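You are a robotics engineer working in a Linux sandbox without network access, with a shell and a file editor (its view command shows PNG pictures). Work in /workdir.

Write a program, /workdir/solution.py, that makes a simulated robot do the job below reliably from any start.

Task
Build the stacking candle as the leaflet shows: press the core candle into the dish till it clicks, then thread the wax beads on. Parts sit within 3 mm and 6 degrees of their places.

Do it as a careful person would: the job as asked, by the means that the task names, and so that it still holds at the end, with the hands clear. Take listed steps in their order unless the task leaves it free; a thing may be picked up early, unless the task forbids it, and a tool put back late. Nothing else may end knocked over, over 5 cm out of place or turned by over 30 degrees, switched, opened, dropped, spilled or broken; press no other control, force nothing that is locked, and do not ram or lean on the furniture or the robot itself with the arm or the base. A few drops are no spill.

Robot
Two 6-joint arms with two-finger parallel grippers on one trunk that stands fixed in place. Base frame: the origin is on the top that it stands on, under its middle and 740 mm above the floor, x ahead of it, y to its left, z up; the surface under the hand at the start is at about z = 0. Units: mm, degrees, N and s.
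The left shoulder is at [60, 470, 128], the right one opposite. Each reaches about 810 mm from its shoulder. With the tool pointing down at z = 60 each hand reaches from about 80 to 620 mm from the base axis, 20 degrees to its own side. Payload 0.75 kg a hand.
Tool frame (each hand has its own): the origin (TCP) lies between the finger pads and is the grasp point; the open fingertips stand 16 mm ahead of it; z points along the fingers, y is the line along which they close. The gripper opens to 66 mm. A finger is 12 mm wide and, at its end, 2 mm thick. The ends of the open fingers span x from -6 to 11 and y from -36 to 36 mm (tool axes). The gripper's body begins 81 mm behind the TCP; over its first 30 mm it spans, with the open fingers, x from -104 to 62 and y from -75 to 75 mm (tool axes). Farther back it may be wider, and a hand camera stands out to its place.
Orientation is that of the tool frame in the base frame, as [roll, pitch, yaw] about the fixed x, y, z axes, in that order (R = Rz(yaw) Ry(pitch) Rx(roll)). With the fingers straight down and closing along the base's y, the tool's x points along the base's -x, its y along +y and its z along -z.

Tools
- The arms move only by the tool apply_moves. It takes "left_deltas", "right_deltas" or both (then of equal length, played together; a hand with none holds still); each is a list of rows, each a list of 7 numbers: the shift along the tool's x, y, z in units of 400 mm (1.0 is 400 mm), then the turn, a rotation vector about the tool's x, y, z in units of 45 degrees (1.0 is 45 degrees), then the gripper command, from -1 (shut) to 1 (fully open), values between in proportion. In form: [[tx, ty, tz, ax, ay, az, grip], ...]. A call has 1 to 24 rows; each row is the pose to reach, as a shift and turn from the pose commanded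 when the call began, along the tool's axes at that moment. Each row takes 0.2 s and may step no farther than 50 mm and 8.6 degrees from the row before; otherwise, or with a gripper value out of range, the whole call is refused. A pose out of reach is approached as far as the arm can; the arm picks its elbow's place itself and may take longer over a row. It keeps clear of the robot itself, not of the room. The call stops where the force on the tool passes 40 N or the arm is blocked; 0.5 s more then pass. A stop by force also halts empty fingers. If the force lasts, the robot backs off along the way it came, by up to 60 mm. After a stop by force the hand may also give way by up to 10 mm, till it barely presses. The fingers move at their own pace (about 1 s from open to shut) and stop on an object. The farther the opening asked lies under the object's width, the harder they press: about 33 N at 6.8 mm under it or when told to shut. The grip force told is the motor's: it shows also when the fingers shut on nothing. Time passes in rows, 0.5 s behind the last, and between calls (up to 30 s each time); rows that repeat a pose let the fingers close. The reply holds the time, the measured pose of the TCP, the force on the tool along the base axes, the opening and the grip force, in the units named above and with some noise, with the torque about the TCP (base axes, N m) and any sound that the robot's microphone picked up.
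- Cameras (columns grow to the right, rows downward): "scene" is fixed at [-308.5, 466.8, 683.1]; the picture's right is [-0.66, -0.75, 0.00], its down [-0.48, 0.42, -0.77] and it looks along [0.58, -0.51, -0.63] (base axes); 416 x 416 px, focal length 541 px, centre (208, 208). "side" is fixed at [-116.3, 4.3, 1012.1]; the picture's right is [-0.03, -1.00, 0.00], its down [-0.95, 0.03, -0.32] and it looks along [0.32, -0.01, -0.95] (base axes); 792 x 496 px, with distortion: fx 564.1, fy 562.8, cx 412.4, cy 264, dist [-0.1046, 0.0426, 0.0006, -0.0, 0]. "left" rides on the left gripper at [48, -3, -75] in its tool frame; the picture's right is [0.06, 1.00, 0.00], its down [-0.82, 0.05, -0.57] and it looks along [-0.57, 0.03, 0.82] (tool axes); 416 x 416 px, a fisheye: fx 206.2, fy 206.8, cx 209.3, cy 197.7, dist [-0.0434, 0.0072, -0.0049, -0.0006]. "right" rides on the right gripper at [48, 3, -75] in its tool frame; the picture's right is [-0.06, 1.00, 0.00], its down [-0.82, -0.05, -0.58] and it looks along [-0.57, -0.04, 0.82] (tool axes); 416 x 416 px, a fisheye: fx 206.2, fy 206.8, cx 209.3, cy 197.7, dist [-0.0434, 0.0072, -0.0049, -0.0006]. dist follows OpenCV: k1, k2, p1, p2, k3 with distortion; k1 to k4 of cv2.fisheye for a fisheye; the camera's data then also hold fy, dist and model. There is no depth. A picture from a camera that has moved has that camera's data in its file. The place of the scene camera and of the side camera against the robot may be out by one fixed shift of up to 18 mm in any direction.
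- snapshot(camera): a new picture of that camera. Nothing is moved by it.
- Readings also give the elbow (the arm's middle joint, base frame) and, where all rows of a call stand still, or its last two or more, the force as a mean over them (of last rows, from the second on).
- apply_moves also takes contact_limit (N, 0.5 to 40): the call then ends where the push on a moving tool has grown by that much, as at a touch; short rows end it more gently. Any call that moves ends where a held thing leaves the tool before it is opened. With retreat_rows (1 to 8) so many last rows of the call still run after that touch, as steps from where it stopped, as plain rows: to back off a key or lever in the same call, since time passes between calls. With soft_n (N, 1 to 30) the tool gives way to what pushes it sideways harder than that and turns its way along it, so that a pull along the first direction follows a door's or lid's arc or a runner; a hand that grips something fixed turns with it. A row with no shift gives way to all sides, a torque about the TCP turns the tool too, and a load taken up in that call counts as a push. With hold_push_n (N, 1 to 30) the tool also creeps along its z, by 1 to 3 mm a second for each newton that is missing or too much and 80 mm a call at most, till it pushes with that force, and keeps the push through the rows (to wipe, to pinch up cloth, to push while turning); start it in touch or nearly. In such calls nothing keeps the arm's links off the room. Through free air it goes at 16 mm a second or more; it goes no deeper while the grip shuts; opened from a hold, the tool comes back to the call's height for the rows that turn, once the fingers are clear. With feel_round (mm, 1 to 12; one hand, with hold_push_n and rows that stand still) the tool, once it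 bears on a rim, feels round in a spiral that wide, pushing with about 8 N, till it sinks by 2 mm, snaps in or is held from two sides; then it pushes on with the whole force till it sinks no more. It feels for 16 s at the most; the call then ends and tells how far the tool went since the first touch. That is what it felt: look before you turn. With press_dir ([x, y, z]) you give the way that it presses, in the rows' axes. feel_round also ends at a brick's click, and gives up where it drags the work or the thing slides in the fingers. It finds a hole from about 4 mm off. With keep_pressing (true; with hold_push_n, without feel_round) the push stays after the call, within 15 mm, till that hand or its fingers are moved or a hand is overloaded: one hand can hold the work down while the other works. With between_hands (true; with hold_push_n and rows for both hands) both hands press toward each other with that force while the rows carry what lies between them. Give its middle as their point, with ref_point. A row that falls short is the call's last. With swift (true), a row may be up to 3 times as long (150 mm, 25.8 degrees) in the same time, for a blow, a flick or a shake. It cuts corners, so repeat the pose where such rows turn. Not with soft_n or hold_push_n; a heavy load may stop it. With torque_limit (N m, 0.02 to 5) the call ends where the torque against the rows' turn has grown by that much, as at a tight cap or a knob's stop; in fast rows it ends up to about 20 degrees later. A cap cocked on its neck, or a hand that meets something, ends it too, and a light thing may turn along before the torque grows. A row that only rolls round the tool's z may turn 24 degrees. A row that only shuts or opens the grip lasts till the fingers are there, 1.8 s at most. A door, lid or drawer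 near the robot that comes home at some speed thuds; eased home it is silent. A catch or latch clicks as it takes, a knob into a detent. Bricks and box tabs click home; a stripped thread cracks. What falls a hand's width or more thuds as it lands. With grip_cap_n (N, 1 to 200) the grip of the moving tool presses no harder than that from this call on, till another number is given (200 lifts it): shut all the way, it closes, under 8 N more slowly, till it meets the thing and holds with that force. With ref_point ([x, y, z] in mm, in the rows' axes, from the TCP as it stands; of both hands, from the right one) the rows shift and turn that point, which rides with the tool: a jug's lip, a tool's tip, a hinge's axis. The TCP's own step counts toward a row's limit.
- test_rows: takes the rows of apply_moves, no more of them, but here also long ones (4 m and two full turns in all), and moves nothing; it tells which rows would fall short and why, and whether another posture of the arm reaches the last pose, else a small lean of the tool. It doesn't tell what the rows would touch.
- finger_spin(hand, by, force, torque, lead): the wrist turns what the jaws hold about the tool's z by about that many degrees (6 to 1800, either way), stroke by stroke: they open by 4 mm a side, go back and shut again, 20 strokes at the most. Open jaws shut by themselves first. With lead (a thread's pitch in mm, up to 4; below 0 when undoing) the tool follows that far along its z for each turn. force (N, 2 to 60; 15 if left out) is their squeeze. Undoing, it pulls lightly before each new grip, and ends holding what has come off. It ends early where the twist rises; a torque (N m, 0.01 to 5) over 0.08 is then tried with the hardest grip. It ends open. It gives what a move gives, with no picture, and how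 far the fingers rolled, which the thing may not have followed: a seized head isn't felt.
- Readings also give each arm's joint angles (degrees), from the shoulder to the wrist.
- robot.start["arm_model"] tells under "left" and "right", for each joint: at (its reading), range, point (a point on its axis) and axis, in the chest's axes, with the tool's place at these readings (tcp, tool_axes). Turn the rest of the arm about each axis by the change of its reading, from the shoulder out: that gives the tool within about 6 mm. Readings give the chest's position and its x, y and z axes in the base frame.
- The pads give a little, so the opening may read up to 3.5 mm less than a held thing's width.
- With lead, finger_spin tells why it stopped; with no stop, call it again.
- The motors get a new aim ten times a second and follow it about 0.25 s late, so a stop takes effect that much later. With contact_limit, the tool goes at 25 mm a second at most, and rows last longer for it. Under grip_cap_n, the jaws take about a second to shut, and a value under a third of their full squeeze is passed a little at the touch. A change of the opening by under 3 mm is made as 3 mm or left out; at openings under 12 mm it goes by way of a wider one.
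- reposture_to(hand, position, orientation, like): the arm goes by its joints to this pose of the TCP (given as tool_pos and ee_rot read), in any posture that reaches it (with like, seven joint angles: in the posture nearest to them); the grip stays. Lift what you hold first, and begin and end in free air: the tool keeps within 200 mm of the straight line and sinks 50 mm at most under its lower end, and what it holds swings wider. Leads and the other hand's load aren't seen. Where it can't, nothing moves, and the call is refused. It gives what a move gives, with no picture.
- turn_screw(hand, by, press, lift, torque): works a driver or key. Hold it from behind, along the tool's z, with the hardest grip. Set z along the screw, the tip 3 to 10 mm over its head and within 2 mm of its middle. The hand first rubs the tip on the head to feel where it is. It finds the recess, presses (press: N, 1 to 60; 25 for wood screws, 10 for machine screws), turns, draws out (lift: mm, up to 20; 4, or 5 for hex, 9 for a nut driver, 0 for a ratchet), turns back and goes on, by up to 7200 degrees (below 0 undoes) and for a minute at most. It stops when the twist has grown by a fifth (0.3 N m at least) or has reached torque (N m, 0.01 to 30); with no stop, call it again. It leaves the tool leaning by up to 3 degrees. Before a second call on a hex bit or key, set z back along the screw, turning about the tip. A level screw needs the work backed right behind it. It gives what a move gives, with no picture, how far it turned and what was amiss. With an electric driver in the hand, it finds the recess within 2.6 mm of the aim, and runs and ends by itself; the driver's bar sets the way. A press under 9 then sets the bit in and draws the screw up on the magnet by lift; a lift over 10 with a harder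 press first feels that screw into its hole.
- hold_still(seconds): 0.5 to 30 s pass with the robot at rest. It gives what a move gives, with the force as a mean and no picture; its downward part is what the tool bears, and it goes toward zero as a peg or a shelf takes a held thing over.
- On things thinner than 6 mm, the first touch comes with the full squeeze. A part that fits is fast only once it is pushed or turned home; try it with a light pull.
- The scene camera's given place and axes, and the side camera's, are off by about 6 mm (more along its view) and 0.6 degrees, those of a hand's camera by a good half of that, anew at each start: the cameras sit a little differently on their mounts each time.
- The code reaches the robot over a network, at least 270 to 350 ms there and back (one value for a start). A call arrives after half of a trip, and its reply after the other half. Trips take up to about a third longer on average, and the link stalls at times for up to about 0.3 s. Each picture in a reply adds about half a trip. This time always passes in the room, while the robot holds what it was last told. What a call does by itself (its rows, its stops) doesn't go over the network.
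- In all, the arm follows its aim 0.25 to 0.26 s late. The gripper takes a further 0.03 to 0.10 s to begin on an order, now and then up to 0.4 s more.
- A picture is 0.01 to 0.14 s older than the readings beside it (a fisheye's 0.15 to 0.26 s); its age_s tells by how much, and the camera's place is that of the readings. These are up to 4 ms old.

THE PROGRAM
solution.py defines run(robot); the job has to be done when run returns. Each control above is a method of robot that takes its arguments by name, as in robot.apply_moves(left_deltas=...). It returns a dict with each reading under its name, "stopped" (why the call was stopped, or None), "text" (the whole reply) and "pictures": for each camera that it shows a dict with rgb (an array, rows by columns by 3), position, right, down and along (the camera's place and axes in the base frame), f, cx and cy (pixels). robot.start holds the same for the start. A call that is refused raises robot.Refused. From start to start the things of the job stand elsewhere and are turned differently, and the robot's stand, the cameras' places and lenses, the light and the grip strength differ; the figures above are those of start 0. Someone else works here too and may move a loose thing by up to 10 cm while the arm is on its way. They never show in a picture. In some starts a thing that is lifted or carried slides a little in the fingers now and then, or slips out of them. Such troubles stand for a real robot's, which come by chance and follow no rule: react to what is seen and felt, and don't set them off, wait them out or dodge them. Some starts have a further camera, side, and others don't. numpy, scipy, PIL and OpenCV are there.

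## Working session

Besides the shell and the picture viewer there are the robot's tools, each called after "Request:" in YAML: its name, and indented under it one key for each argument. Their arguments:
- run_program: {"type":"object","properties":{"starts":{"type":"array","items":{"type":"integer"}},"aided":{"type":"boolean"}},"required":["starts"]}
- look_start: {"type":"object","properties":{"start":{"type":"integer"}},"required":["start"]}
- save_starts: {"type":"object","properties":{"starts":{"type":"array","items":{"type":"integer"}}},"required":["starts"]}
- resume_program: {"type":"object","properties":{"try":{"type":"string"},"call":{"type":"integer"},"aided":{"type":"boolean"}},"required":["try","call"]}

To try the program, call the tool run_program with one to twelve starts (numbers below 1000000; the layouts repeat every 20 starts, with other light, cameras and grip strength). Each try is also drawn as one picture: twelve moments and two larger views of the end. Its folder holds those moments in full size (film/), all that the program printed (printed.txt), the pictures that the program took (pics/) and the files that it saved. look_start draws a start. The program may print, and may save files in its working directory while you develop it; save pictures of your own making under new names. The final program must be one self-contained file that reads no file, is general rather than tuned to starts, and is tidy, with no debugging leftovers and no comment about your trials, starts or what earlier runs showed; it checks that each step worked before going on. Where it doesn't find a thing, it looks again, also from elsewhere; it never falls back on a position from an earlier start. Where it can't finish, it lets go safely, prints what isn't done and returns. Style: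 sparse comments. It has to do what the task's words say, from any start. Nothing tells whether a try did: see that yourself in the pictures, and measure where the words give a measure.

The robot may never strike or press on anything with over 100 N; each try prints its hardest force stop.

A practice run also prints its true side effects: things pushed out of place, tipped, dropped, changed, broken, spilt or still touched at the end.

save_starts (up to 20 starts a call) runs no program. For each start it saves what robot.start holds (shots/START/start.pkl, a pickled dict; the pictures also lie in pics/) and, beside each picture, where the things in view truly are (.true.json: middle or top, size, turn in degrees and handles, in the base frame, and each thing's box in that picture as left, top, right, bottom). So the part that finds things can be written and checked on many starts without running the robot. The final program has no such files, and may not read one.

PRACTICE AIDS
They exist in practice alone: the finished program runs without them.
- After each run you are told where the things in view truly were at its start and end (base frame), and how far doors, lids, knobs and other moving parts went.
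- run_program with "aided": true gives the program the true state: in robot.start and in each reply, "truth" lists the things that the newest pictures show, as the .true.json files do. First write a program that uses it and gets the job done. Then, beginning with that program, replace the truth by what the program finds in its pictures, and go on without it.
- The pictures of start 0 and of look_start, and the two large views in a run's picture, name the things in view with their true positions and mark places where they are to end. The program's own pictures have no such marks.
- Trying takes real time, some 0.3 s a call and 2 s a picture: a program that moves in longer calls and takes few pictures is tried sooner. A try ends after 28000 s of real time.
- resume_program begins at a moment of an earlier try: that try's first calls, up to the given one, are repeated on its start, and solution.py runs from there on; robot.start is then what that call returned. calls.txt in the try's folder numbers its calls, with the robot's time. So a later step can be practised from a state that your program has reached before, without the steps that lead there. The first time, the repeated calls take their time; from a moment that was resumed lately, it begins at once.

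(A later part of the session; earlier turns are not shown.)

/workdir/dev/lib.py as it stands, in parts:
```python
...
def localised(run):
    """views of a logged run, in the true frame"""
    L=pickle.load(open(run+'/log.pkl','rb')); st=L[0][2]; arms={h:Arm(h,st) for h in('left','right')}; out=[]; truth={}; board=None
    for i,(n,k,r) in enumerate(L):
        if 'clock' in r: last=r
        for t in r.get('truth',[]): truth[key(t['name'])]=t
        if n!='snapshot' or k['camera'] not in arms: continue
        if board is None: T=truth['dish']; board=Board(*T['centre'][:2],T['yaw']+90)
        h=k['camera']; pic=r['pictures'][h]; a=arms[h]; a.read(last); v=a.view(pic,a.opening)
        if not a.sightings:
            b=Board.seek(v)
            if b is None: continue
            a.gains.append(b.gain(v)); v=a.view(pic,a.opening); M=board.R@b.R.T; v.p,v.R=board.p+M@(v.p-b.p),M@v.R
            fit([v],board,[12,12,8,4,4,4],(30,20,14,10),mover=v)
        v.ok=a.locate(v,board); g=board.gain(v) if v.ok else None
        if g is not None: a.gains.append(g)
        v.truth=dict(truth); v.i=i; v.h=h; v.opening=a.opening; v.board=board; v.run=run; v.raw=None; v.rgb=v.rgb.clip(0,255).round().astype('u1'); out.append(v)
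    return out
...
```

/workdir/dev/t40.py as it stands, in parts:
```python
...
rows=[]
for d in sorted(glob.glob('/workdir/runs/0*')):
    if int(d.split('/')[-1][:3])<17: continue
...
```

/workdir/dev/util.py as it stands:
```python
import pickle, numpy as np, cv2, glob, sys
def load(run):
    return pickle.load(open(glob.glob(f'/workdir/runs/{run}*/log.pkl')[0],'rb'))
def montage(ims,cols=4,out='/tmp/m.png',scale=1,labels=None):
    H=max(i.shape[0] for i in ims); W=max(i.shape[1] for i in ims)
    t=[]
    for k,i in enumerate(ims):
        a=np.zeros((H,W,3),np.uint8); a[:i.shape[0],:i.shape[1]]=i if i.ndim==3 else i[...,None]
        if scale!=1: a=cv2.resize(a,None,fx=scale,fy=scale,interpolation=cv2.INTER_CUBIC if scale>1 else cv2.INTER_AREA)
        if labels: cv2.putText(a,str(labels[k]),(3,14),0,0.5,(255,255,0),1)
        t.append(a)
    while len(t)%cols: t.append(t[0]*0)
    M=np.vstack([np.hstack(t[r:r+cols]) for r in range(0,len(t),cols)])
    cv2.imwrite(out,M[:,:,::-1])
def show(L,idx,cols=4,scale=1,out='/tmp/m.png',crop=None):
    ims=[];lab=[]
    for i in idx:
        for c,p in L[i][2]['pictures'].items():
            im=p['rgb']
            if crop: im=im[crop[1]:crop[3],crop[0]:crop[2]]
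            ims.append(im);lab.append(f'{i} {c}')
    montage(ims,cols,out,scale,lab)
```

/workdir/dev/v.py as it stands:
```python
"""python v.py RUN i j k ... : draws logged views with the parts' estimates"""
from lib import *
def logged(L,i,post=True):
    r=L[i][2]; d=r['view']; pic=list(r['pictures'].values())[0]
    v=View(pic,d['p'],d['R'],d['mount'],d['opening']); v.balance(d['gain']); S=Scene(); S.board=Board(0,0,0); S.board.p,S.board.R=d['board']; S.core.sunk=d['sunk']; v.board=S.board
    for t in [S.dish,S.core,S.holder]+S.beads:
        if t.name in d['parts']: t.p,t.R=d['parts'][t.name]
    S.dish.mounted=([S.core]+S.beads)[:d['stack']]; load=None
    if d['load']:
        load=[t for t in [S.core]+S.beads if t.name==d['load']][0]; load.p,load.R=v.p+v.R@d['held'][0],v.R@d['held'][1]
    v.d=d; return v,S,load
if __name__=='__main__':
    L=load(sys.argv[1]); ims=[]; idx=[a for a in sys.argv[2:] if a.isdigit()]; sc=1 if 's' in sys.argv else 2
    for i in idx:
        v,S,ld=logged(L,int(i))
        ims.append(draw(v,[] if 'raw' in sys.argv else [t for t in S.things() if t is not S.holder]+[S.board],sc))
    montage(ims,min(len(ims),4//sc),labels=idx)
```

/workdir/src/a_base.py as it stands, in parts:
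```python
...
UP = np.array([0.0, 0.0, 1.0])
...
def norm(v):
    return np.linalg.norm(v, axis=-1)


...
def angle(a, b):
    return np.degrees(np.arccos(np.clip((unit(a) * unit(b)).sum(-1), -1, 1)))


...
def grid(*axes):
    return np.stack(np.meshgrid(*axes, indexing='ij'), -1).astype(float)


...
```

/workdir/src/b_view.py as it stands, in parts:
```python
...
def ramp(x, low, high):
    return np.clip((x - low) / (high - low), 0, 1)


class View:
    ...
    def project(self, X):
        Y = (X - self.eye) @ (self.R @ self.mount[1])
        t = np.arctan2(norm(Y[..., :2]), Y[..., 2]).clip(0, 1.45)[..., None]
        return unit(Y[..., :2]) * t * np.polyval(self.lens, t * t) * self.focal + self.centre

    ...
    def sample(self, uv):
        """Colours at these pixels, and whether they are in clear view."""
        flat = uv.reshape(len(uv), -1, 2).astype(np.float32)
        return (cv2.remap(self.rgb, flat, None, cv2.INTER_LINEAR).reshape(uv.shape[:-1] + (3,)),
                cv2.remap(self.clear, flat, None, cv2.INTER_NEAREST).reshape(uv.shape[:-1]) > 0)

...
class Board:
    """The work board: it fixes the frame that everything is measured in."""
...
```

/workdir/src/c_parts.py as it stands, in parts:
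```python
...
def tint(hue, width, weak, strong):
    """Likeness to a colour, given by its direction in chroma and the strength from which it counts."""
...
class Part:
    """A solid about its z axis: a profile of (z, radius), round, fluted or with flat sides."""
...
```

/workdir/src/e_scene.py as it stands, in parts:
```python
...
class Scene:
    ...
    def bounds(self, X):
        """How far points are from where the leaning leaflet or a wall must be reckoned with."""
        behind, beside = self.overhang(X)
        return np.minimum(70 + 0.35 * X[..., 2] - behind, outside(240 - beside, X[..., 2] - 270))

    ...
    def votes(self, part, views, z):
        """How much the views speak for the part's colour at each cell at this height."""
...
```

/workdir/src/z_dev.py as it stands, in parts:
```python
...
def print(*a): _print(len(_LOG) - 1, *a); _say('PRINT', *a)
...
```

Request:
run_program:
  starts: [1000,2001,3002,4003,5004,6005,7006,8007,9008,10009]

```text
start 1000: the program ran to its end; ended at 650 s after 306 calls; force stops 0; side effects: none; picture: runs/028_start1000/film.png
truly, at the start (base frame, mm): candle dish middle [296.0, 50.0, 26.0], turned -97.0 degrees; pink fluted bead middle [371.0, -245.0, 20.0], turned -133.0 degrees; yellow hexagon bead middle [252.0, -121.0, 21.0], turned -3.0 degrees; green ball bead middle [170.0, 33.0, 29.0], turned 17.0 degrees; white disc bead middle [162.0, 257.0, 14.0], turned -56.0 degrees; purple square bead middle [207.0, -237.0, 13.0], turned -10.0 degrees; orange disc bead middle [280.0, 248.0, 19.0], turned -170.0 degrees; blue cone bead middle [409.0, -60.0, 25.0], turned -139.0 degrees; core candle middle [381.0, 171.0, 113.0], turned -97.0 degrees; stacking candle work board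 middle [296.0, 50.0, 17.0], turned -97.0 degrees; stacking candle leaflet middle [582.0, -20.0, 133.0], turned -90.0 degrees; grooved post middle [348.0, -395.0, 81.0], turned -90.0 degrees; grooved post middle [408.0, -395.0, 81.0], turned -90.0 degrees; grooved post middle [288.0, -395.0, 81.0], turned -90.0 degrees; grooved post middle [228.0, -395.0, 81.0], turned -90.0 degrees
truly, at the end (base frame, mm): candle dish middle [296.0, 51.0, 26.0], turned -97.0 degrees; pink fluted bead middle [296.0, 52.0, 53.0], turned 60.0 degrees; yellow hexagon bead middle [295.0, 51.0, 75.0], turned 83.0 degrees; green ball bead middle [295.0, 50.0, 102.0], turned -27.0 degrees; white disc bead middle [296.0, 50.0, 128.0], turned 24.0 degrees; purple square bead middle [297.0, 51.0, 149.0], turned 83.0 degrees; orange disc bead middle [296.0, 51.0, 170.0], turned 131.0 degrees; blue cone bead middle [295.0, 51.0, 192.0], turned -85.0 degrees; core candle middle [296.0, 51.0, 126.0], turned -148.0 degrees; grooved post middle [348.0, -395.0, 81.0], turned -90.0 degrees; grooved post middle [288.0, -395.0, 81.0], turned -90.0 degrees; grooved post middle [408.0, -395.0, 81.0], turned -90.0 degrees; grooved post middle [228.0, -395.0, 81.0], turned -90.0 degrees; beeswax candle middle [233.0, -480.0, 43.0], turned -90.0 degrees; lantern roof middle [368.0, -520.0, 40.0], turned -90.0 degrees; candle cup middle [233.0, -570.0, 24.0], turned -90.0 degrees
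The stacking candle is built.

start 2001: the program ran to its end; ended at 651 s after 314 calls; force stops 0; side effects: none; picture: runs/028_start2001/film.png
truly, at the start (base frame, mm): candle dish middle [300.0, -41.0, 26.0], turned -89.0 degrees; pink fluted bead middle [382.0, -304.0, 23.0], turned 34.0 degrees; yellow hexagon bead middle [209.0, 299.0, 10.0], turned -140.0 degrees; green ball bead middle [180.0, -171.0, 29.0], turned -106.0 degrees; white disc bead middle [318.0, 263.0, 8.0], turned -179.0 degrees; purple square bead middle [299.0, -218.0, 24.0], turned 107.0 degrees; orange disc bead middle [154.0, -29.0, 17.0], turned 47.0 degrees; blue cone bead middle [299.0, 153.0, 25.0], turned -24.0 degrees; core candle middle [368.0, 90.0, 113.0], turned -89.0 degrees; stacking candle work board middle [300.0, -41.0, 17.0], turned -89.0 degrees; stacking candle leaflet middle [569.0, 56.0, 133.0], turned -92.0 degrees; grooved post middle [288.0, -395.0, 81.0], turned -90.0 degrees; grooved post middle [348.0, -395.0, 81.0], turned -90.0 degrees; grooved post middle [228.0, -395.0, 81.0], turned -90.0 degrees; grooved post middle [408.0, -395.0, 81.0], turned -90.0 degrees
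truly, at the end (base frame, mm): candle dish middle [300.0, -41.0, 26.0], turned -89.0 degrees; pink fluted bead middle [301.0, -42.0, 53.0], turned 135.0 degrees; yellow hexagon bead middle [299.0, -41.0, 75.0], turned 97.0 degrees; green ball bead middle [300.0, -41.0, 102.0], turned -69.0 degrees; white disc bead middle [301.0, -41.0, 128.0], turned 39.0 degrees; purple square bead middle [300.0, -41.0, 149.0], turned -90.0 degrees; orange disc bead middle [299.0, -41.0, 170.0], turned -100.0 degrees; blue cone bead middle [300.0, -41.0, 192.0], turned -105.0 degrees; core candle middle [300.0, -41.0, 126.0], turned -132.0 degrees; grooved post middle [348.0, -395.0, 81.0], turned -90.0 degrees; grooved post middle [288.0, -395.0, 81.0], turned -90.0 degrees; grooved post middle [408.0, -395.0, 81.0], turned -90.0 degrees; grooved post middle [228.0, -395.0, 81.0], turned -90.0 degrees; beeswax candle middle [233.0, -480.0, 43.0], turned -90.0 degrees; lantern roof middle [368.0, -520.0, 40.0], turned -90.0 degrees; candle cup middle [233.0, -570.0, 24.0], turned -90.0 degrees
The stacking candle is built.

start 3002: the program ran to its end; ended at 634 s after 297 calls; force stops 0; side effects: none; picture: runs/028_start3002/film.png
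truly, at the start (base frame, mm): candle dish middle [355.0, -31.0, 26.0], turned -90.0 degrees; pink fluted bead middle [482.0, -313.0, 21.0], turned 103.0 degrees; yellow hexagon bead middle [432.0, 196.0, 21.0], turned 37.0 degrees; green ball bead middle [453.0, -141.0, 29.0], turned -71.0 degrees; white disc bead middle [197.0, 149.0, 14.0], turned -21.0 degrees; purple square bead middle [323.0, -221.0, 24.0], turned -161.0 degrees; orange disc bead middle [380.0, 292.0, 8.0], turned -56.0 degrees; blue cone bead middle [190.0, -198.0, 14.0], turned -18.0 degrees; core candle middle [425.0, 99.0, 113.0], turned -90.0 degrees; stacking candle work board middle [355.0, -31.0, 17.0], turned -90.0 degrees; stacking candle leaflet middle [630.0, -29.0, 133.0], turned -90.0 degrees; grooved post middle [278.0, -395.0, 81.0], turned -90.0 degrees; grooved post middle [338.0, -395.0, 81.0], turned -90.0 degrees; grooved post middle [398.0, -395.0, 81.0], turned -90.0 degrees; grooved post middle [458.0, -395.0, 81.0], turned -90.0 degrees
truly, at the end (base frame, mm): candle dish middle [354.0, -31.0, 26.0], turned -90.0 degrees; pink fluted bead middle [355.0, -31.0, 53.0], turned 157.0 degrees; yellow hexagon bead middle [354.0, -32.0, 75.0], turned -89.0 degrees; green ball bead middle [355.0, -32.0, 102.0], turned -42.0 degrees; white disc bead middle [355.0, -32.0, 128.0], turned 72.0 degrees; purple square bead middle [355.0, -32.0, 149.0], turned 0.0 degrees; orange disc bead middle [354.0, -31.0, 170.0], turned 153.0 degrees; blue cone bead middle [354.0, -31.0, 192.0], turned 79.0 degrees; core candle middle [354.0, -31.0, 126.0], turned -130.0 degrees; grooved post middle [338.0, -395.0, 81.0], turned -90.0 degrees; grooved post middle [278.0, -395.0, 81.0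], turned -90.0 degrees; grooved post middle [398.0, -395.0, 81.0], turned -90.0 degrees; grooved post middle [458.0, -395.0, 81.0], turned -90.0 degrees; beeswax candle middle [283.0, -480.0, 43.0], turned -90.0 degrees; lantern roof middle [418.0, -520.0, 40.0], turned -90.0 degrees; candle cup middle [283.0, -570.0, 24.0], turned -90.0 degrees
The stacking candle is built.

start 4003: the program ran to its end; ended at 611 s after 291 calls; force stops 0; side effects: none; picture: runs/028_start4003/film.png
truly, at the start (base frame, mm): candle dish middle [279.0, 30.0, 26.0], turned -86.0 degrees; pink fluted bead middle [254.0, -265.0, 18.0], turned 16.0 degrees; yellow hexagon bead middle [135.0, -47.0, 18.0], turned -62.0 degrees; green ball bead middle [254.0, 164.0, 29.0], turned -65.0 degrees; white disc bead middle [340.0, 325.0, 15.0], turned -175.0 degrees; purple square bead middle [219.0, -110.0, 24.0], turned -167.0 degrees; orange disc bead middle [140.0, 142.0, 19.0], turned -141.0 degrees; blue cone bead middle [382.0, 78.0, 25.0], turned -39.0 degrees; core candle middle [339.0, 165.0, 113.0], turned -86.0 degrees; stacking candle work board middle [279.0, 30.0, 17.0], turned -86.0 degrees; stacking candle leaflet middle [568.0, -48.0, 133.0], turned -88.0 degrees; grooved post middle [288.0, -395.0, 81.0], turned -90.0 degrees; grooved post middle [348.0, -395.0, 81.0], turned -90.0 degrees; grooved post middle [228.0, -395.0, 81.0], turned -90.0 degrees; grooved post middle [408.0, -395.0, 81.0], turned -90.0 degrees
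truly, at the end (base frame, mm): candle dish middle [279.0, 31.0, 26.0], turned -86.0 degrees; pink fluted bead middle [279.0, 32.0, 53.0], turned -154.0 degrees; yellow hexagon bead middle [278.0, 32.0, 75.0], turned 155.0 degrees; green ball bead middle [279.0, 32.0, 102.0], turned -105.0 degrees; white disc bead middle [279.0, 31.0, 128.0], turned -23.0 degrees; purple square bead middle [279.0, 32.0, 149.0], turned -85.0 degrees; orange disc bead middle [278.0, 32.0, 170.0], turned -16.0 degrees; blue cone bead middle [279.0, 31.0, 192.0], turned -74.0 degrees; core candle middle [279.0, 31.0, 126.0], turned -136.0 degrees; grooved post middle [348.0, -395.0, 81.0], turned -90.0 degrees; grooved post middle [288.0, -395.0, 81.0], turned -90.0 degrees; grooved post middle [408.0, -395.0, 81.0], turned -90.0 degrees; grooved post middle [228.0, -395.0, 81.0], turned -90.0 degrees; beeswax candle middle [233.0, -480.0, 43.0], turned -90.0 degrees; lantern roof middle [368.0, -520.0, 40.0], turned -90.0 degrees; candle cup middle [233.0, -570.0, 24.0], turned -90.0 degrees
The stacking candle is built.

start 5004: the program ran to its end; ended at 592 s after 281 calls; force stops 0; side effects: none; picture: runs/028_start5004/film.png
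truly, at the start (base frame, mm): candle dish middle [284.0, 12.0, 26.0], turned -84.0 degrees; pink fluted bead middle [275.0, -155.0, 23.0], turned 27.0 degrees; yellow hexagon bead middle [136.0, -199.0, 10.0], turned -72.0 degrees; green ball bead middle [395.0, -126.0, 29.0], turned -118.0 degrees; white disc bead middle [300.0, 258.0, 19.0], turned -74.0 degrees; purple square bead middle [285.0, -228.0, 24.0], turned 99.0 degrees; orange disc bead middle [149.0, 55.0, 19.0], turned -127.0 degrees; blue cone bead middle [177.0, -57.0, 25.0], turned -112.0 degrees; core candle middle [339.0, 149.0, 113.0], turned -84.0 degrees; stacking candle work board middle [284.0, 12.0, 17.0], turned -84.0 degrees; stacking candle leaflet middle [578.0, -15.0, 133.0], turned -89.0 degrees; grooved post middle [348.0, -395.0, 81.0], turned -90.0 degrees; grooved post middle [288.0, -395.0, 81.0], turned -90.0 degrees; grooved post middle [408.0, -395.0, 81.0], turned -90.0 degrees; grooved post middle [228.0, -395.0, 81.0], turned -90.0 degrees
truly, at the end (base frame, mm): candle dish middle [284.0, 12.0, 26.0], turned -84.0 degrees; pink fluted bead middle [284.0, 12.0, 53.0], turned 96.0 degrees; yellow hexagon bead middle [284.0, 13.0, 75.0], turned -24.0 degrees; green ball bead middle [283.0, 12.0, 102.0], turned -85.0 degrees; white disc bead middle [284.0, 12.0, 128.0], turned 141.0 degrees; purple square bead middle [284.0, 13.0, 149.0], turned -84.0 degrees; orange disc bead middle [284.0, 13.0, 170.0], turned -106.0 degrees; blue cone bead middle [283.0, 11.0, 192.0], turned 171.0 degrees; core candle middle [284.0, 12.0, 126.0], turned 153.0 degrees; grooved post middle [348.0, -395.0, 81.0], turned -90.0 degrees; grooved post middle [288.0, -395.0, 81.0],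 turned -90.0 degrees; grooved post middle [408.0, -395.0, 81.0], turned -90.0 degrees; grooved post middle [228.0, -395.0, 81.0], turned -90.0 degrees; beeswax candle middle [233.0, -480.0, 43.0], turned -90.0 degrees; lantern roof middle [368.0, -520.0, 40.0], turned -90.0 degrees; candle cup middle [233.0, -570.0, 24.0], turned -90.0 degrees
The stacking candle is built.

start 6005: the program ran to its end; ended at 902 s after 365 calls; force stops 0; side effects: none; picture: runs/028_start6005/film.png
truly, at the start (base frame, mm): candle dish middle [276.0, -50.0, 26.0], turned -93.0 degrees; pink fluted bead middle [352.0, -230.0, 23.0], turned -7.0 degrees; yellow hexagon bead middle [344.0, 244.0, 16.0], turned 93.0 degrees; green ball bead middle [107.0, -197.0, 18.0], turned -36.0 degrees; white disc bead middle [259.0, 309.0, 8.0], turned 100.0 degrees; purple square bead middle [343.0, -320.0, 24.0], turned -22.0 degrees; orange disc bead middle [299.0, 110.0, 19.0], turned 46.0 degrees; blue cone bead middle [425.0, -322.0, 14.0], turned -85.0 degrees; core candle middle [352.0, 77.0, 113.0], turned -93.0 degrees; stacking candle work board middle [276.0, -50.0, 17.0], turned -93.0 degrees; stacking candle leaflet middle [575.0, -23.0, 133.0], turned -89.0 degrees; grooved post middle [288.0, -395.0, 81.0], turned -90.0 degrees; grooved post middle [348.0, -395.0, 81.0], turned -90.0 degrees; grooved post middle [228.0, -395.0, 81.0], turned -90.0 degrees; grooved post middle [408.0, -395.0, 81.0], turned -90.0 degrees
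truly, at the end (base frame, mm): candle dish middle [277.0, -50.0, 26.0], turned -93.0 degrees; pink fluted bead middle [276.0, -50.0, 53.0], turned 155.0 degrees; yellow hexagon bead middle [277.0, -51.0, 75.0], turned -30.0 degrees; green ball bead middle [276.0, -51.0, 103.0], turned 167.0 degrees; white disc bead middle [276.0, -51.0, 128.0], turned -67.0 degrees; purple square bead middle [277.0, -50.0, 149.0], turned -2.0 degrees; orange disc bead middle [276.0, -51.0, 170.0], turned -17.0 degrees; blue cone bead middle [517.0, -309.0, 14.0], turned -87.0 degrees; core candle middle [277.0, -50.0, 126.0], turned -135.0 degrees; grooved post middle [348.0, -395.0, 81.0], turned -90.0 degrees; grooved post middle [288.0, -395.0, 81.0], turned -90.0 degrees; grooved post middle [408.0, -395.0, 81.0], turned -90.0 degrees; grooved post middle [228.0, -395.0, 81.0], turned -90.0 degrees; beeswax candle middle [233.0, -480.0, 43.0], turned -90.0 degrees; lantern roof middle [368.0, -520.0, 40.0], turned -90.0 degrees; candle cup middle [233.0, -570.0, 24.0], turned -90.0 degrees
Giving up: the blue cone bead is nowhere to be seen.
Not in place: blue cone bead.

start 7006: the program ran to its end; ended at 634 s after 286 calls; force stops 0; side effects: none; picture: runs/028_start7006/film.png
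truly, at the start (base frame, mm): candle dish middle [273.0, 43.0, 26.0], turned -82.0 degrees; pink fluted bead middle [322.0, -155.0, 23.0], turned 103.0 degrees; yellow hexagon bead middle [256.0, 272.0, 21.0], turned -12.0 degrees; green ball bead middle [139.0, -170.0, 18.0], turned -97.0 degrees; white disc bead middle [338.0, 363.0, 8.0], turned 55.0 degrees; purple square bead middle [278.0, -249.0, 20.0], turned 28.0 degrees; orange disc bead middle [179.0, 292.0, 19.0], turned 77.0 degrees; blue cone bead middle [403.0, -40.0, 25.0], turned 84.0 degrees; core candle middle [325.0, 181.0, 113.0], turned -82.0 degrees; grooved post middle [408.0, -345.0, 81.0], turned -90.0 degrees; grooved post middle [348.0, -345.0, 81.0], turned -90.0 degrees; lantern roof middle [368.0, -470.0, 40.0], turned -90.0 degrees; grooved post middle [288.0, -345.0, 81.0], turned -90.0 degrees; beeswax candle middle [233.0, -430.0, 43.0], turned -90.0 degrees; grooved post middle [228.0, -345.0, 81.0], turned -90.0 degrees; candle cup middle [233.0, -520.0, 24.0], turned -90.0 degrees
truly, at the end (base frame, mm): candle dish middle [273.0, 42.0, 26.0], turned -82.0 degrees; pink fluted bead middle [273.0, 43.0, 53.0], turned 167.0 degrees; yellow hexagon bead middle [273.0, 42.0, 75.0], turned -80.0 degrees; green ball bead middle [274.0, 42.0, 102.0], turned 170.0 degrees; white disc bead middle [273.0, 42.0, 128.0], turned -148.0 degrees; purple square bead middle [273.0, 42.0, 149.0], turned -171.0 degrees; orange disc bead middle [272.0, 43.0, 170.0], turned -7.0 degrees; blue cone bead middle [274.0, 43.0, 192.0], turned 122.0 degrees; core candle middle [273.0, 42.0, 126.0], turned -124.0 degrees; grooved post middle [348.0, -345.0, 81.0], turned -90.0 degrees; grooved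 post middle [288.0, -345.0, 81.0], turned -90.0 degrees; grooved post middle [408.0, -345.0, 81.0], turned -90.0 degrees; grooved post middle [228.0, -345.0, 81.0], turned -90.0 degrees; beeswax candle middle [233.0, -430.0, 43.0], turned -90.0 degrees; lantern roof middle [368.0, -470.0, 40.0], turned -90.0 degrees; candle cup middle [233.0, -520.0, 24.0], turned -90.0 degrees
The stacking candle is built.

start 8007: the program ran to its end; ended at 636 s after 290 calls; force stops 0; side effects: none; picture: runs/028_start8007/film.png
truly, at the start (base frame, mm): candle dish middle [238.0, -13.0, 26.0], turned -94.0 degrees; pink fluted bead middle [377.0, -296.0, 18.0], turned 126.0 degrees; yellow hexagon bead middle [104.0, 69.0, 21.0], turned -170.0 degrees; green ball bead middle [15.0, -187.0, 18.0], turned 28.0 degrees; white disc bead middle [303.0, 234.0, 19.0], turned -83.0 degrees; purple square bead middle [97.0, -73.0, 24.0], turned -29.0 degrees; orange disc bead middle [174.0, 158.0, 19.0], turned -144.0 degrees; blue cone bead middle [352.0, 67.0, 25.0], turned 72.0 degrees; core candle middle [317.0, 112.0, 113.0], turned -94.0 degrees; grooved post middle [408.0, -395.0, 81.0], turned -90.0 degrees; grooved post middle [348.0, -395.0, 81.0], turned -90.0 degrees; grooved post middle [288.0, -395.0, 81.0], turned -90.0 degrees; lantern roof middle [368.0, -520.0, 40.0], turned -90.0 degrees; grooved post middle [228.0, -395.0, 81.0], turned -90.0 degrees; beeswax candle middle [233.0, -480.0, 43.0], turned -90.0 degrees; candle cup middle [233.0, -570.0, 24.0], turned -90.0 degrees
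truly, at the end (base frame, mm): candle dish middle [237.0, -12.0, 26.0], turned -94.0 degrees; pink fluted bead middle [237.0, -13.0, 53.0], turned -160.0 degrees; yellow hexagon bead middle [237.0, -13.0, 75.0], turned -37.0 degrees; green ball bead middle [238.0, -13.0, 102.0], turned -145.0 degrees; white disc bead middle [237.0, -13.0, 128.0], turned 129.0 degrees; purple square bead middle [237.0, -12.0, 149.0], turned -93.0 degrees; orange disc bead middle [237.0, -12.0, 170.0], turned -22.0 degrees; blue cone bead middle [237.0, -12.0, 192.0], turned 29.0 degrees; core candle middle [237.0, -12.0, 126.0], turned 143.0 degrees; grooved post middle [348.0, -395.0, 81.0], turned -90.0 degrees; grooved post middle [288.0, -395.0, 81.0], turned -90.0 degrees; grooved post middle [408.0, -395.0, 81.0], turned -90.0 degrees; grooved post middle [228.0, -395.0, 81.0], turned -90.0 degrees; beeswax candle middle [233.0, -480.0, 43.0], turned -90.0 degrees; lantern roof middle [368.0, -520.0, 40.0], turned -90.0 degrees; candle cup middle [233.0, -570.0, 24.0], turned -90.0 degrees
The stacking candle is built.

start 9008: the program ran to its end; ended at 657 s after 311 calls; force stops 0; side effects: none; picture: runs/028_start9008/film.png
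truly, at the start (base frame, mm): candle dish middle [296.0, 41.0, 26.0], turned -93.0 degrees; pink fluted bead middle [310.0, -252.0, 19.0], turned -173.0 degrees; yellow hexagon bead middle [238.0, 343.0, 16.0], turned 93.0 degrees; green ball bead middle [268.0, -109.0, 29.0], turned -159.0 degrees; white disc bead middle [413.0, 63.0, 19.0], turned 165.0 degrees; purple square bead middle [231.0, -248.0, 19.0], turned -152.0 degrees; orange disc bead middle [341.0, 261.0, 19.0], turned 148.0 degrees; blue cone bead middle [418.0, -125.0, 25.0], turned -45.0 degrees; core candle middle [372.0, 168.0, 113.0], turned -93.0 degrees; grooved post middle [408.0, -345.0, 81.0], turned -90.0 degrees; grooved post middle [348.0, -345.0, 81.0], turned -90.0 degrees; lantern roof middle [368.0, -470.0, 40.0], turned -90.0 degrees; grooved post middle [288.0, -345.0, 81.0], turned -90.0 degrees; beeswax candle middle [233.0, -430.0, 43.0], turned -90.0 degrees; grooved post middle [228.0, -345.0, 81.0], turned -90.0 degrees; candle cup middle [233.0, -520.0, 24.0], turned -90.0 degrees
truly, at the end (base frame, mm): candle dish middle [296.0, 40.0, 26.0], turned -93.0 degrees; pink fluted bead middle [296.0, 39.0, 53.0], turned 22.0 degrees; yellow hexagon bead middle [296.0, 40.0, 75.0], turned -93.0 degrees; green ball bead middle [296.0, 40.0, 102.0], turned -117.0 degrees; white disc bead middle [296.0, 39.0, 128.0], turned 140.0 degrees; purple square bead middle [296.0, 40.0, 149.0], turned -4.0 degrees; orange disc bead middle [296.0, 41.0, 170.0], turned 94.0 degrees; blue cone bead middle [297.0, 40.0, 192.0], turned 40.0 degrees; core candle middle [296.0, 40.0, 126.0], turned -142.0 degrees; grooved post middle [348.0, -345.0, 81.0], turned -90.0 degrees; grooved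 post middle [288.0, -345.0, 81.0], turned -90.0 degrees; grooved post middle [408.0, -345.0, 81.0], turned -90.0 degrees; grooved post middle [228.0, -345.0, 81.0], turned -90.0 degrees; beeswax candle middle [233.0, -430.0, 43.0], turned -90.0 degrees; lantern roof middle [368.0, -470.0, 40.0], turned -90.0 degrees; candle cup middle [233.0, -520.0, 24.0], turned -90.0 degrees
The stacking candle is built.

start 10009: the program ran to its end; ended at 772 s after 347 calls; force stops 0; side effects: none; picture: runs/028_start10009/film.png
truly, at the start (base frame, mm): candle dish middle [261.0, -33.0, 26.0], turned -88.0 degrees; pink fluted bead middle [347.0, -227.0, 23.0], turned 133.0 degrees; yellow hexagon bead middle [105.0, 153.0, 18.0], turned -79.0 degrees; green ball bead middle [226.0, -208.0, 29.0], turned 127.0 degrees; white disc bead middle [239.0, 182.0, 19.0], turned 25.0 degrees; purple square bead middle [105.0, -211.0, 19.0], turned -59.0 degrees; orange disc bead middle [283.0, 71.0, 19.0], turned 97.0 degrees; blue cone bead middle [418.0, -318.0, 20.0], turned 54.0 degrees; core candle middle [327.0, 99.0, 113.0], turned -88.0 degrees; stacking candle work board middle [261.0, -33.0, 17.0], turned -88.0 degrees; stacking candle leaflet middle [565.0, 52.0, 133.0], turned -86.0 degrees; grooved post middle [288.0, -395.0, 81.0], turned -90.0 degrees; grooved post middle [228.0, -395.0, 81.0], turned -90.0 degrees; grooved post middle [348.0, -395.0, 81.0], turned -90.0 degrees; grooved post middle [408.0, -395.0, 81.0], turned -90.0 degrees
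truly, at the end (base frame, mm): candle dish middle [261.0, -33.0, 26.0], turned -88.0 degrees; pink fluted bead middle [261.0, -33.0, 53.0], turned -157.0 degrees; yellow hexagon bead middle [261.0, -33.0, 75.0], turned 92.0 degrees; green ball bead middle [260.0, -33.0, 102.0], turned 179.0 degrees; white disc bead middle [261.0, -33.0, 128.0], turned -129.0 degrees; purple square bead middle [261.0, -33.0, 149.0], turned 91.0 degrees; orange disc bead middle [260.0, -32.0, 170.0], turned 166.0 degrees; blue cone bead middle [260.0, -34.0, 192.0], turned -133.0 degrees; core candle middle [261.0, -33.0, 126.0], turned 177.0 degrees; grooved post middle [348.0, -395.0, 81.0], turned -90.0 degrees; grooved post middle [288.0, -395.0, 81.0], turned -90.0 degrees; grooved post middle [408.0, -395.0, 81.0], turned -90.0 degrees; grooved post middle [228.0, -395.0, 81.0], turned -90.0 degrees; beeswax candle middle [233.0, -480.0, 43.0], turned -90.0 degrees; lantern roof middle [368.0, -520.0, 40.0], turned -90.0 degrees; candle cup middle [233.0, -570.0, 24.0], turned -90.0 degrees
Mishap: the white disc bead left the fingers.
The stacking candle is built.
```

View /workdir/runs/028_start6005/film.png

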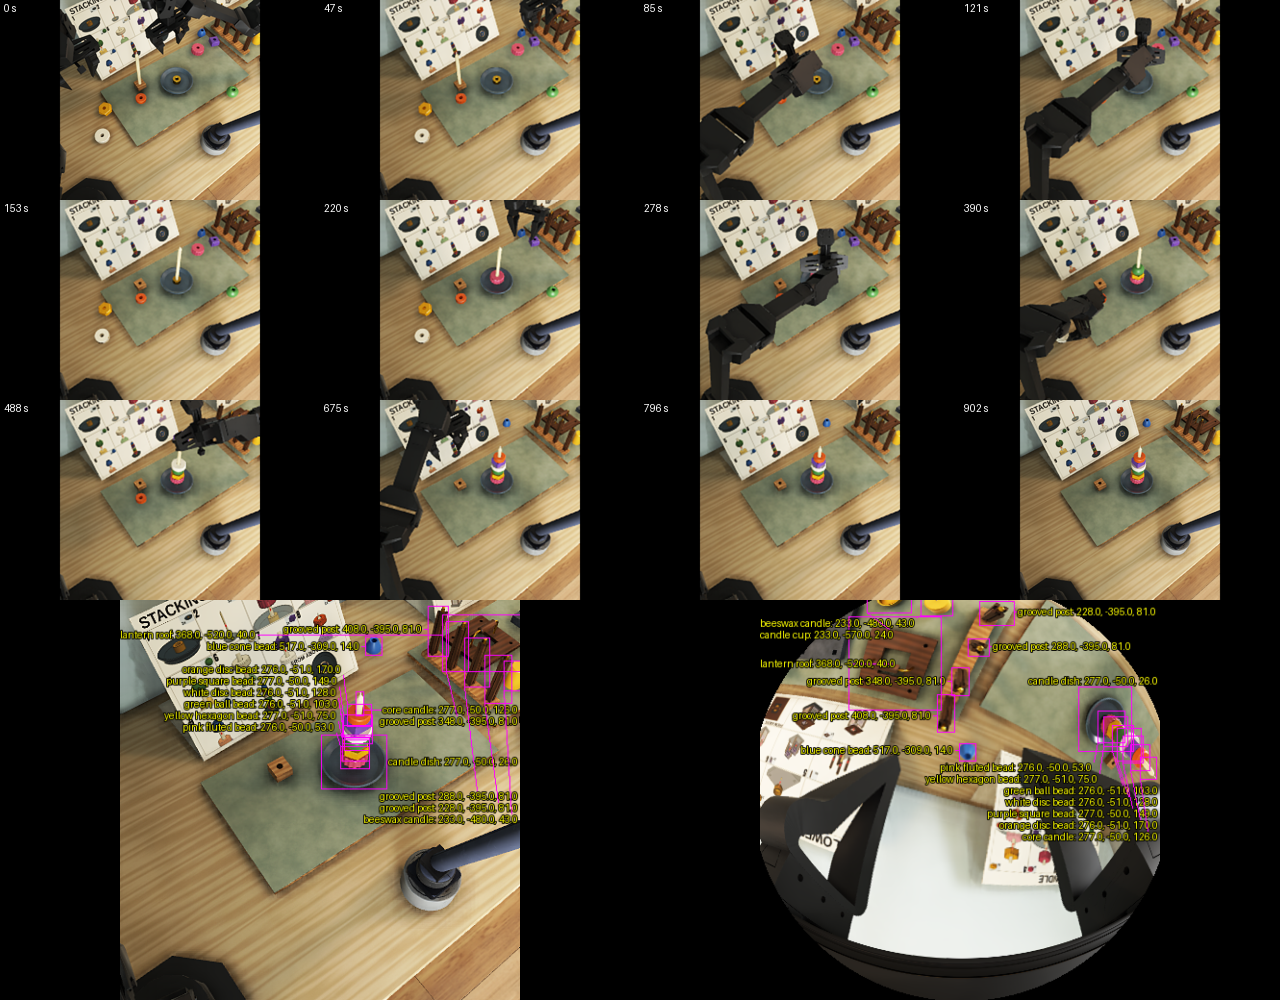

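```bash
cd /workdir/dev; python - <<'E'
from lib import *
import json
seen={}
for s in range(40):
    T={}
    for f in glob.glob(f'/workdir/shots/{s}/pics/*.true.json'):
        for t in json.load(open(f))['things']: T[t['name']]=t
    for n,t in T.items(): seen.setdefault(n,t)
    if 'stacking candle leaflet' in T and s%20 not in seen:
        seen[s%20]=1; L=T['stacking candle leaflet']; D=T['candle dish']; B=Board(*D['centre'][:2],D['yaw']+90)
        print(s,D['centre'][:2],D['yaw'],L['centre'],L['yaw'],L['tilt'],((np.array(L['centre'])-B.p)@B.R).round(),[ (t['centre'],t['yaw']) for n,t in T.items() if 'leaflet' in n and 'stacking' not in n])
for n,t in seen.items():
    if isinstance(n,str) and 'bead' not in n: print({k:v for k,v in t.items() if k!='box'})
E
ls ../runs/028_start6005 ../runs/028_start6005/pics | head -20
```

```text
1 [300.0, -41.0] -89.0 [569.0, 56.0, 133.0] -92.0 0 [271.  92. 122.] []
2 [355.0, -31.0] -90.0 [630.0, -29.0, 133.0] -90.0 0 [275.   2. 122.] []
4 [284.0, 12.0] -84.0 [578.0, -15.0, 133.0] -89.0 0 [290. -58. 122.] []
5 [276.0, -50.0] -93.0 [575.0, -23.0, 133.0] -89.0 0 [297.  43. 122.] []
8 [296.0, 41.0] -93.0 [575.0, 7.0, 133.0] -88.0 0 [280. -19. 122.] []
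9 [261.0, -33.0] -88.0 [565.0, 52.0, 133.0] -86.0 0 [307.  74. 122.] []
13 [287.0, -46.0] -95.0 [572.0, -34.0, 133.0] -92.0 0 [283.  37. 122.] []
14 [288.0, 2.0] -92.0 [578.0, 48.0, 133.0] -88.0 0 [288.  56. 122.] []
16 [307.0, -46.0] -86.0 [582.0, -20.0, 133.0] -90.0 0 [276.   7. 122.] []
17 [334.0, -31.0] -94.0 [612.0, 72.0, 133.0] -92.0 0 [270. 122. 122.] []
18 [298.0, -51.0] -86.0 [582.0, -20.0, 133.0] -90.0 0 [285.  11. 122.] []
19 [337.0, -51.0] -90.0 [618.0, -28.0, 133.0] -90.0 0 [281.  23. 122.] []
20 [296.0, 50.0] -97.0 [582.0, -20.0, 133.0] -90.0 0 [292. -35. 122.] []
35 [268.0, 34.0] -99.0 [585.0, -1.0, 133.0] -90.0 0 [319.  15. 122.] []
{'name': 'candle dish', 'centre': [296.0, 50.0, 26.0], 'size': [132.0, 132.0, 30.0], 'yaw': -97.0, 'tilt': 0, 'foot_top_z': [11.0, 41.0]}
{'name': 'core candle', 'centre': [381.0, 171.0, 113.0], 'size': [12.0, 12.0, 205.0], 'yaw': -97.0, 'tilt': 0, 'foot_top_z': [11.0, 216.0]}
{'name': 'grooved post', 'centre': [228.0, -395.0, 81.0], 'size': [16.0, 16.0, 139.0], 'yaw': -90.0, 'tilt': 0, 'foot_top_z': [11.0, 150.0]}
{'name': 'lantern roof', 'centre': [368.0, -520.0, 40.0], 'size': [130.0, 130.0, 58.0], 'yaw': -90.0, 'tilt': 0, 'foot_top_z': [11.0, 69.0]}
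{'name': 'beeswax candle', 'centre': [233.0, -480.0, 43.0], 'size': [38.0, 38.0, 64.0], 'yaw': -90.0, 'tilt': 0, 'foot_top_z': [11.0, 75.0]}
{'name': 'candle cup', 'centre': [233.0, -570.0, 24.0], 'size': [46.0, 46.0, 26.0], 'yaw': -90.0, 'tilt': 0, 'foot_top_z': [11.0, 37.0]}
{'name': 'stacking candle work board', 'centre': [300.0, -41.0, 17.0], 'size': [550.0, 280.0, 33.0], 'yaw': -89.0, 'tilt': 0, 'foot_top_z': [0.0, 33.0]}
{'name': 'stacking candle leaflet', 'centre': [569.0, 56.0, 133.0], 'size': [420.0, 193.0, 265.0], 'yaw': -92.0, 'tilt': 0, 'foot_top_z': [0.0, 265.0]}
../runs/028_start6005:
calls.txt
film
film.png
pics
printed.txt
solution.py

../runs/028_start6005/pics:
000_left.json
000_left.png
000_right.json
000_right.png
000_scene.json
000_scene.png
000_side.json
000_side.png
006_left.json
006_left.png
009_left.json
```

```bash
cd /workdir/dev; python - <<'E'
from lib import *
n=0
for d in sorted(glob.glob('/workdir/runs/0*')):
    k=int(d.split('/')[-1][:3])
    if k<17 or k in(20,21,22,24,25): continue
    try: L=pickle.load(open(d+'/log.pkl','rb'))
    except: continue
    n+=1; T={}; D=[t for t in L[0][2]['truth'] if 'dish' in t['name']][0]; B=Board(*D['centre'][:2],D['yaw']+90)
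    for i,(nm,kw,r) in enumerate(L):
        for t in r.get('truth',[]):
            o=T.get(t['name']); T[t['name']]=t
            if o and 'post' not in t['name'] and t['centre'][2]<45 and o['centre'][2]<45 and norm(np.subtract(o['centre'],t['centre']))>20:
                print(d[-12:],i,t['name'][:6],*[((np.array(x['centre'])-B.p)@B.R).round() for x in(o,t)],round(norm(np.subtract(o['centre'],t['centre']))),o['tilt'],t['tilt'])
print(n)
E
cat > t43.py <<'E'
"""overhead charts of the bare table"""
from v import *
TABLE=tint(-64, 14, 0.12, 0.24)
ims=[]
for run in sys.argv[1:]:
    L=load(run); V=[logged(L,i) for i,(n,k,r) in enumerate(L) if 'view' in r and i<32]; S=V[-1][1]; V=[v[0] for v in V][1:]
    S.cells=grid(range(-60,720,4),range(-640,640,4),[0])[:,:,0]
    P=Part('t',TABLE,[(-1,1),(1,1)]); w=S.votes(P,V,0)
    tot=0;ws=1e-3
    for v in V:
        rgb,c=v.sample(v.project(S.cells)); s=c*ramp(angle(S.cells-v.eye,-UP),80,40); tot=tot+rgb*s[...,None]; ws=ws+s[...,None]
    a=(tot/ws).astype('u1'); b=np.dstack([w*255]*3).astype('u1'); b[np.abs(S.bounds(S.cells))<2.1]=(255,0,0); a[np.abs(S.bounds(S.cells))<2.1]=(255,0,0)
    ims+=[a[::-1,::-1],b[::-1,::-1]]
montage(ims,4,scale=1.25)
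E
python t43.py 026_start245 027_start260 027_start262 027_start275 027_start277 027_start261
```

```text
s/017_start0 86 pink f [ 110. -284.    9.] [ 111. -286.   31.] 22 20 20
s/017_start0 191 white  [-158.  189.    4.] [-157.  188.   33.] 29 16 16
/017_start21 118 yellow [-86. 343.  -1.] [-87. 341.  28.] 29 0 1
/017_start21 183 white  [ 23. 305.  -3.] [ 24. 305.  26.] 29 0 0
/017_start21 264 orange [-147.   16.    6.] [-146.   16.   32.] 26 32 32
/017_start45 117 yellow [ 52. 297.   5.] [ 50. 299.  28.] 23 14 14
/017_start45 235 white  [-35. 358.  -3.] [-35. 357.  26.] 29 0 0
/017_start45 298 orange [ 15. 160.   8.] [ 14. 161.  31.] 23 0 1
/017_start45 335 blue c [ 163. -263.    3.] [ 164. -264.   29.] 26 0 0
/017_start63 184 yellow [-149.  -67.    7.] [-148.  -67.   33.] 26 21 21
/017_start63 260 white  [ 82. 290.   5.] [ 84. 290.  31.] 26 17 17
018_start102 77 pink f [ 129. -282.   10.] [ 128. -283.   30.] 20 23 23
018_start102 110 yellow [ 76. 227.  10.] [ 75. 227.  32.] 22 0 1
018_start102 181 white  [-158.  179.    3.] [-159.  180.   31.] 28 15 15
018_start102 252 orange [ 25. 323.  -3.] [ 26. 323.  23.] 26 0 0
018_start102 280 blue c [-165. -168.    3.] [-166. -168.   31.] 28 0 0
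018_start104 109 yellow [-169. -194.   -1.] [-168. -193.   28.] 29 0 1
018_start104 247 orange [-129.   56.    8.] [-130.   56.   31.] 23 0 1
018_start106 211 white  [109. 308.  -3.] [109. 308.  24.] 27 0 0
018_start107 86 pink f [ 158. -274.    7.] [ 209. -292.    1.] 54 15 0
018_start107 95 pink f [ 210. -292.    1.] [ 209. -292.   26.] 25 0 0
018_start108 89 pink f [  29. -292.    8.] [  29. -293.   31.] 23 16 16
018_start109 265 orange [ 27. 107.   8.] [ 26. 109.  31.] 23 0 1
018_start110 100 yellow [ -0. 210.  10.] [-75. 213.  10.] 75 0 0
018_start110 183 white  [-116.    3.    8.] [-115.    4.   32.] 24 0 1
018_start110 213 purple [ 109. -129.   13.] [ 108. -131.   33.] 20 0 1
018_start110 281 orange [-116.  296.   -3.] [-115.  296.   24.] 27 0 0
018_start111 116 yellow [127. 282.   8.] [127. 282.  33.] 25 25 25
018_start111 150 green  [-162.    6.    7.] [-162.    7.   32.] 25 0 0
018_start112 282 orange [ 23. 299.  -3.] [ 26. 301.  22.] 25 0 0
019_start113 79 pink f [-120.    1.   12.] [-120.    2.   33.] 21 0 1
019_start113 113 yellow [-88. 331.  -1.] [-86. 331.  29.] 30 0 1
019_start113 177 white  [  2. 345.  -3.] [  1. 346.  22.] 25 0 1
019_start113 239 orange [ 13. 191.   8.] [ 12. 191.  33.] 25 0 0
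019_start114 169 white  [-162.   10.    3.] [-161.   10.   27.] 24 14 14
019_start115 188 white  [ 96. 195.   8.] [ 94. 196.  31.] 23 0 0
019_start116 110 yellow [-95. 249.  10.] [-61. 200.  10.] 60 0 0
019_start116 181 white  [-161.  166.    3.] [-160.  165.   32.] 29 15 15
019_start116 247 orange [ -3. 353.  -3.] [ -3. 353.  26.] 29 0 1
023_start201 126 yellow [-85. 343.  -1.] [-85. 341.  30.] 31 0 0
023_start201 196 white  [ 23. 304.  -3.] [ 22. 304.  24.] 27 0 0
023_start201 271 orange [-147.   15.    6.] [-147.   14.   31.] 25 31 31
023_start203 108 yellow [-149.  -66.    7.] [-150.  -66.   33.] 26 21 21
023_start203 169 white  [ 83. 290.   4.] [ 84. 289.  32.] 28 17 17
023_start205 111 yellow [ 53. 298.   5.] [ 54. 300.  29.] 24 14 14
023_start205 143 green  [-162. -155.    7.] [-160. -156.   33.] 26 0 1
023_start205 176 white  [-37. 358.  -3.] [-38. 358.  25.] 28 0 1
023_start205 279 blue c [ 163. -263.    3.] [ 163. -262.   29.] 26 0 1
023_start207 90 pink f [ 158. -274.    7.] [ 158. -274.   30.] 23 15 15
023_start207 163 green  [-210. -189.    7.] [-209. -188.   33.] 26 180 179
023_start210 174 white  [-117.    2.    8.] [-116.    4.   31.] 23 0 1
023_start210 236 orange [-118.  297.   -3.] [-118.  295.   25.] 28 0 0
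023_start217 195 white  [  2. 334.  -3.] [  1. 334.  24.] 27 0 0
023_start218 218 purple [ 136. -288.    8.] [ 136. -289.   32.] 24 28 28
023_start218 250 orange [128.  81.   8.] [128.  83.  30.] 22 0 0
023_start219 190 white  [ 89. 292.   3.] [ 90. 293.  30.] 27 16 16
026_start240 169 white  [-159.  188.    3.] [-156.  189.   32.] 29 16 16
026_start240 274 blue c [126. -96.  14.] [  70. -111.   14.] 58 0 0
026_start243 186 white  [ 82. 290.   4.] [ 83. 290.  32.] 28 17 17
026_start245 116 yellow [ 52. 298.   5.] [ 53. 297.  30.] 25 14 14
026_start245 153 green  [-161. -154.    7.] [-161. -155.   33.] 26 0 0
026_start245 184 white  [-36. 358.  -3.] [ 39. 336.  -3.] 78 0 0
026_start245 196 white  [ 38. 335.  -3.] [ 39. 337.  23.] 26 0 0
026_start245 295 blue c [ 162. -264.    3.] [ 161. -265.   28.] 25 0 1
026_start246 99 yellow [ 15. 229.  10.] [-35. 196.  10.] 60 0 0
026_start246 183 white  [110. 308.  -3.] [109. 308.  23.] 26 0 0
026_start248 79 pink f [  29. -292.    8.] [  30. -292.   30.] 22 16 16
026_start248 114 yellow [-74. 299.   4.] [-73. 298.  33.] 29 14 14
026_start249 258 orange [ 26. 102.   8.] [ 26. 102.  32.] 24 0 0
026_start251 166 green  [-162.    5.    7.] [-162.    5.   32.] 25 0 0
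026_start254 119 yellow [ 12. 132.  10.] [ 11. 133.  33.] 23 0 1
026_start254 190 white  [-162.    9.    3.] [-161.   11.   26.] 23 14 14
027_start260 177 white  [-159.  188.    3.] [-157.  187.   32.] 29 15 16
027_start261 123 yellow [-85. 343.  -1.] [-86. 342.  29.] 30 0 1
027_start261 186 white  [ 23. 304.  -3.] [ 22. 305.  22.] 25 0 1
027_start261 246 orange [-146.   18.    6.] [-146.   17.   31.] 25 31 31
027_start262 71 pink f [ 127. -282.   10.] [ 177. -304.    1.] 55 23 0
027_start262 114 yellow [ 76. 228.  10.] [ 75. 229.  33.] 23 0 1
027_start262 184 white  [-158.  179.    3.] [-158.  178.   32.] 29 15 16
027_start262 259 orange [ 26. 323.  -3.] [ 25. 322.  23.] 26 0 0
027_start262 285 blue c [-165. -168.    3.] [-165. -165.   33.] 30 0 1
027_start264 97 yellow [-169. -194.   -1.] [-182. -118.   -1.] 78 0 0
027_start264 109 yellow [-182. -118.   -1.] [-182. -117.   27.] 28 0 0
027_start264 235 orange [-129.   56.    8.] [-129.   56.   33.] 25 0 0
027_start267 81 pink f [ 158. -274.    7.] [ 158. -275.   33.] 26 15 15
027_start267 140 green  [-210. -189.    7.] [-261. -153.    7.] 62 180 180
027_start267 149 green  [-261. -152.    7.] [-262. -152.   32.] 25 180 180
027_start270 72 pink f [ -53. -154.   12.] [   3. -185.   12.] 64 0 0
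027_start270 183 white  [-117.    2.    8.] [-116.    3.   33.] 25 0 0
027_start270 256 orange [-118.  297.   -3.] [-117.  296.   24.] 27 0 0
027_start272 272 orange [ 24. 299.  -3.] [ 23. 298.  23.] 26 0 0
027_start273 112 yellow [-88. 331.  -1.] [-86. 330.  30.] 31 0 1
027_start273 174 white  [  3. 345.  -3.] [  2. 344.  24.] 27 0 0
027_start275 79 pink f [  94. -189.   12.] [  94. -190.   33.] 21 0 1
027_start275 212 white  [ 96. 193.   8.] [ 96. 194.  33.] 25 0 0
027_start275 306 orange [-133.  -19.    8.] [-133.  -17.   32.] 24 0 1
027_start276 175 white  [-161.  169.    3.] [-160.  168.   33.] 30 15 15
027_start276 242 orange [ -3. 353.  -3.] [ 91. 383.  -3.] 99 0 0
027_start276 256 orange [ 91. 383.  -3.] [ 91. 383.  23.] 26 0 0
027_start277 69 pink f [  22. -147.   12.] [ -44. -133.   12.] 67 0 0
027_start277 174 white  [  4. 334.  -3.] [  6. 334.  26.] 29 0 0
027_start279 176 white  [ 88. 292.   3.] [ 88. 292.  25.] 22 16 12
46
```

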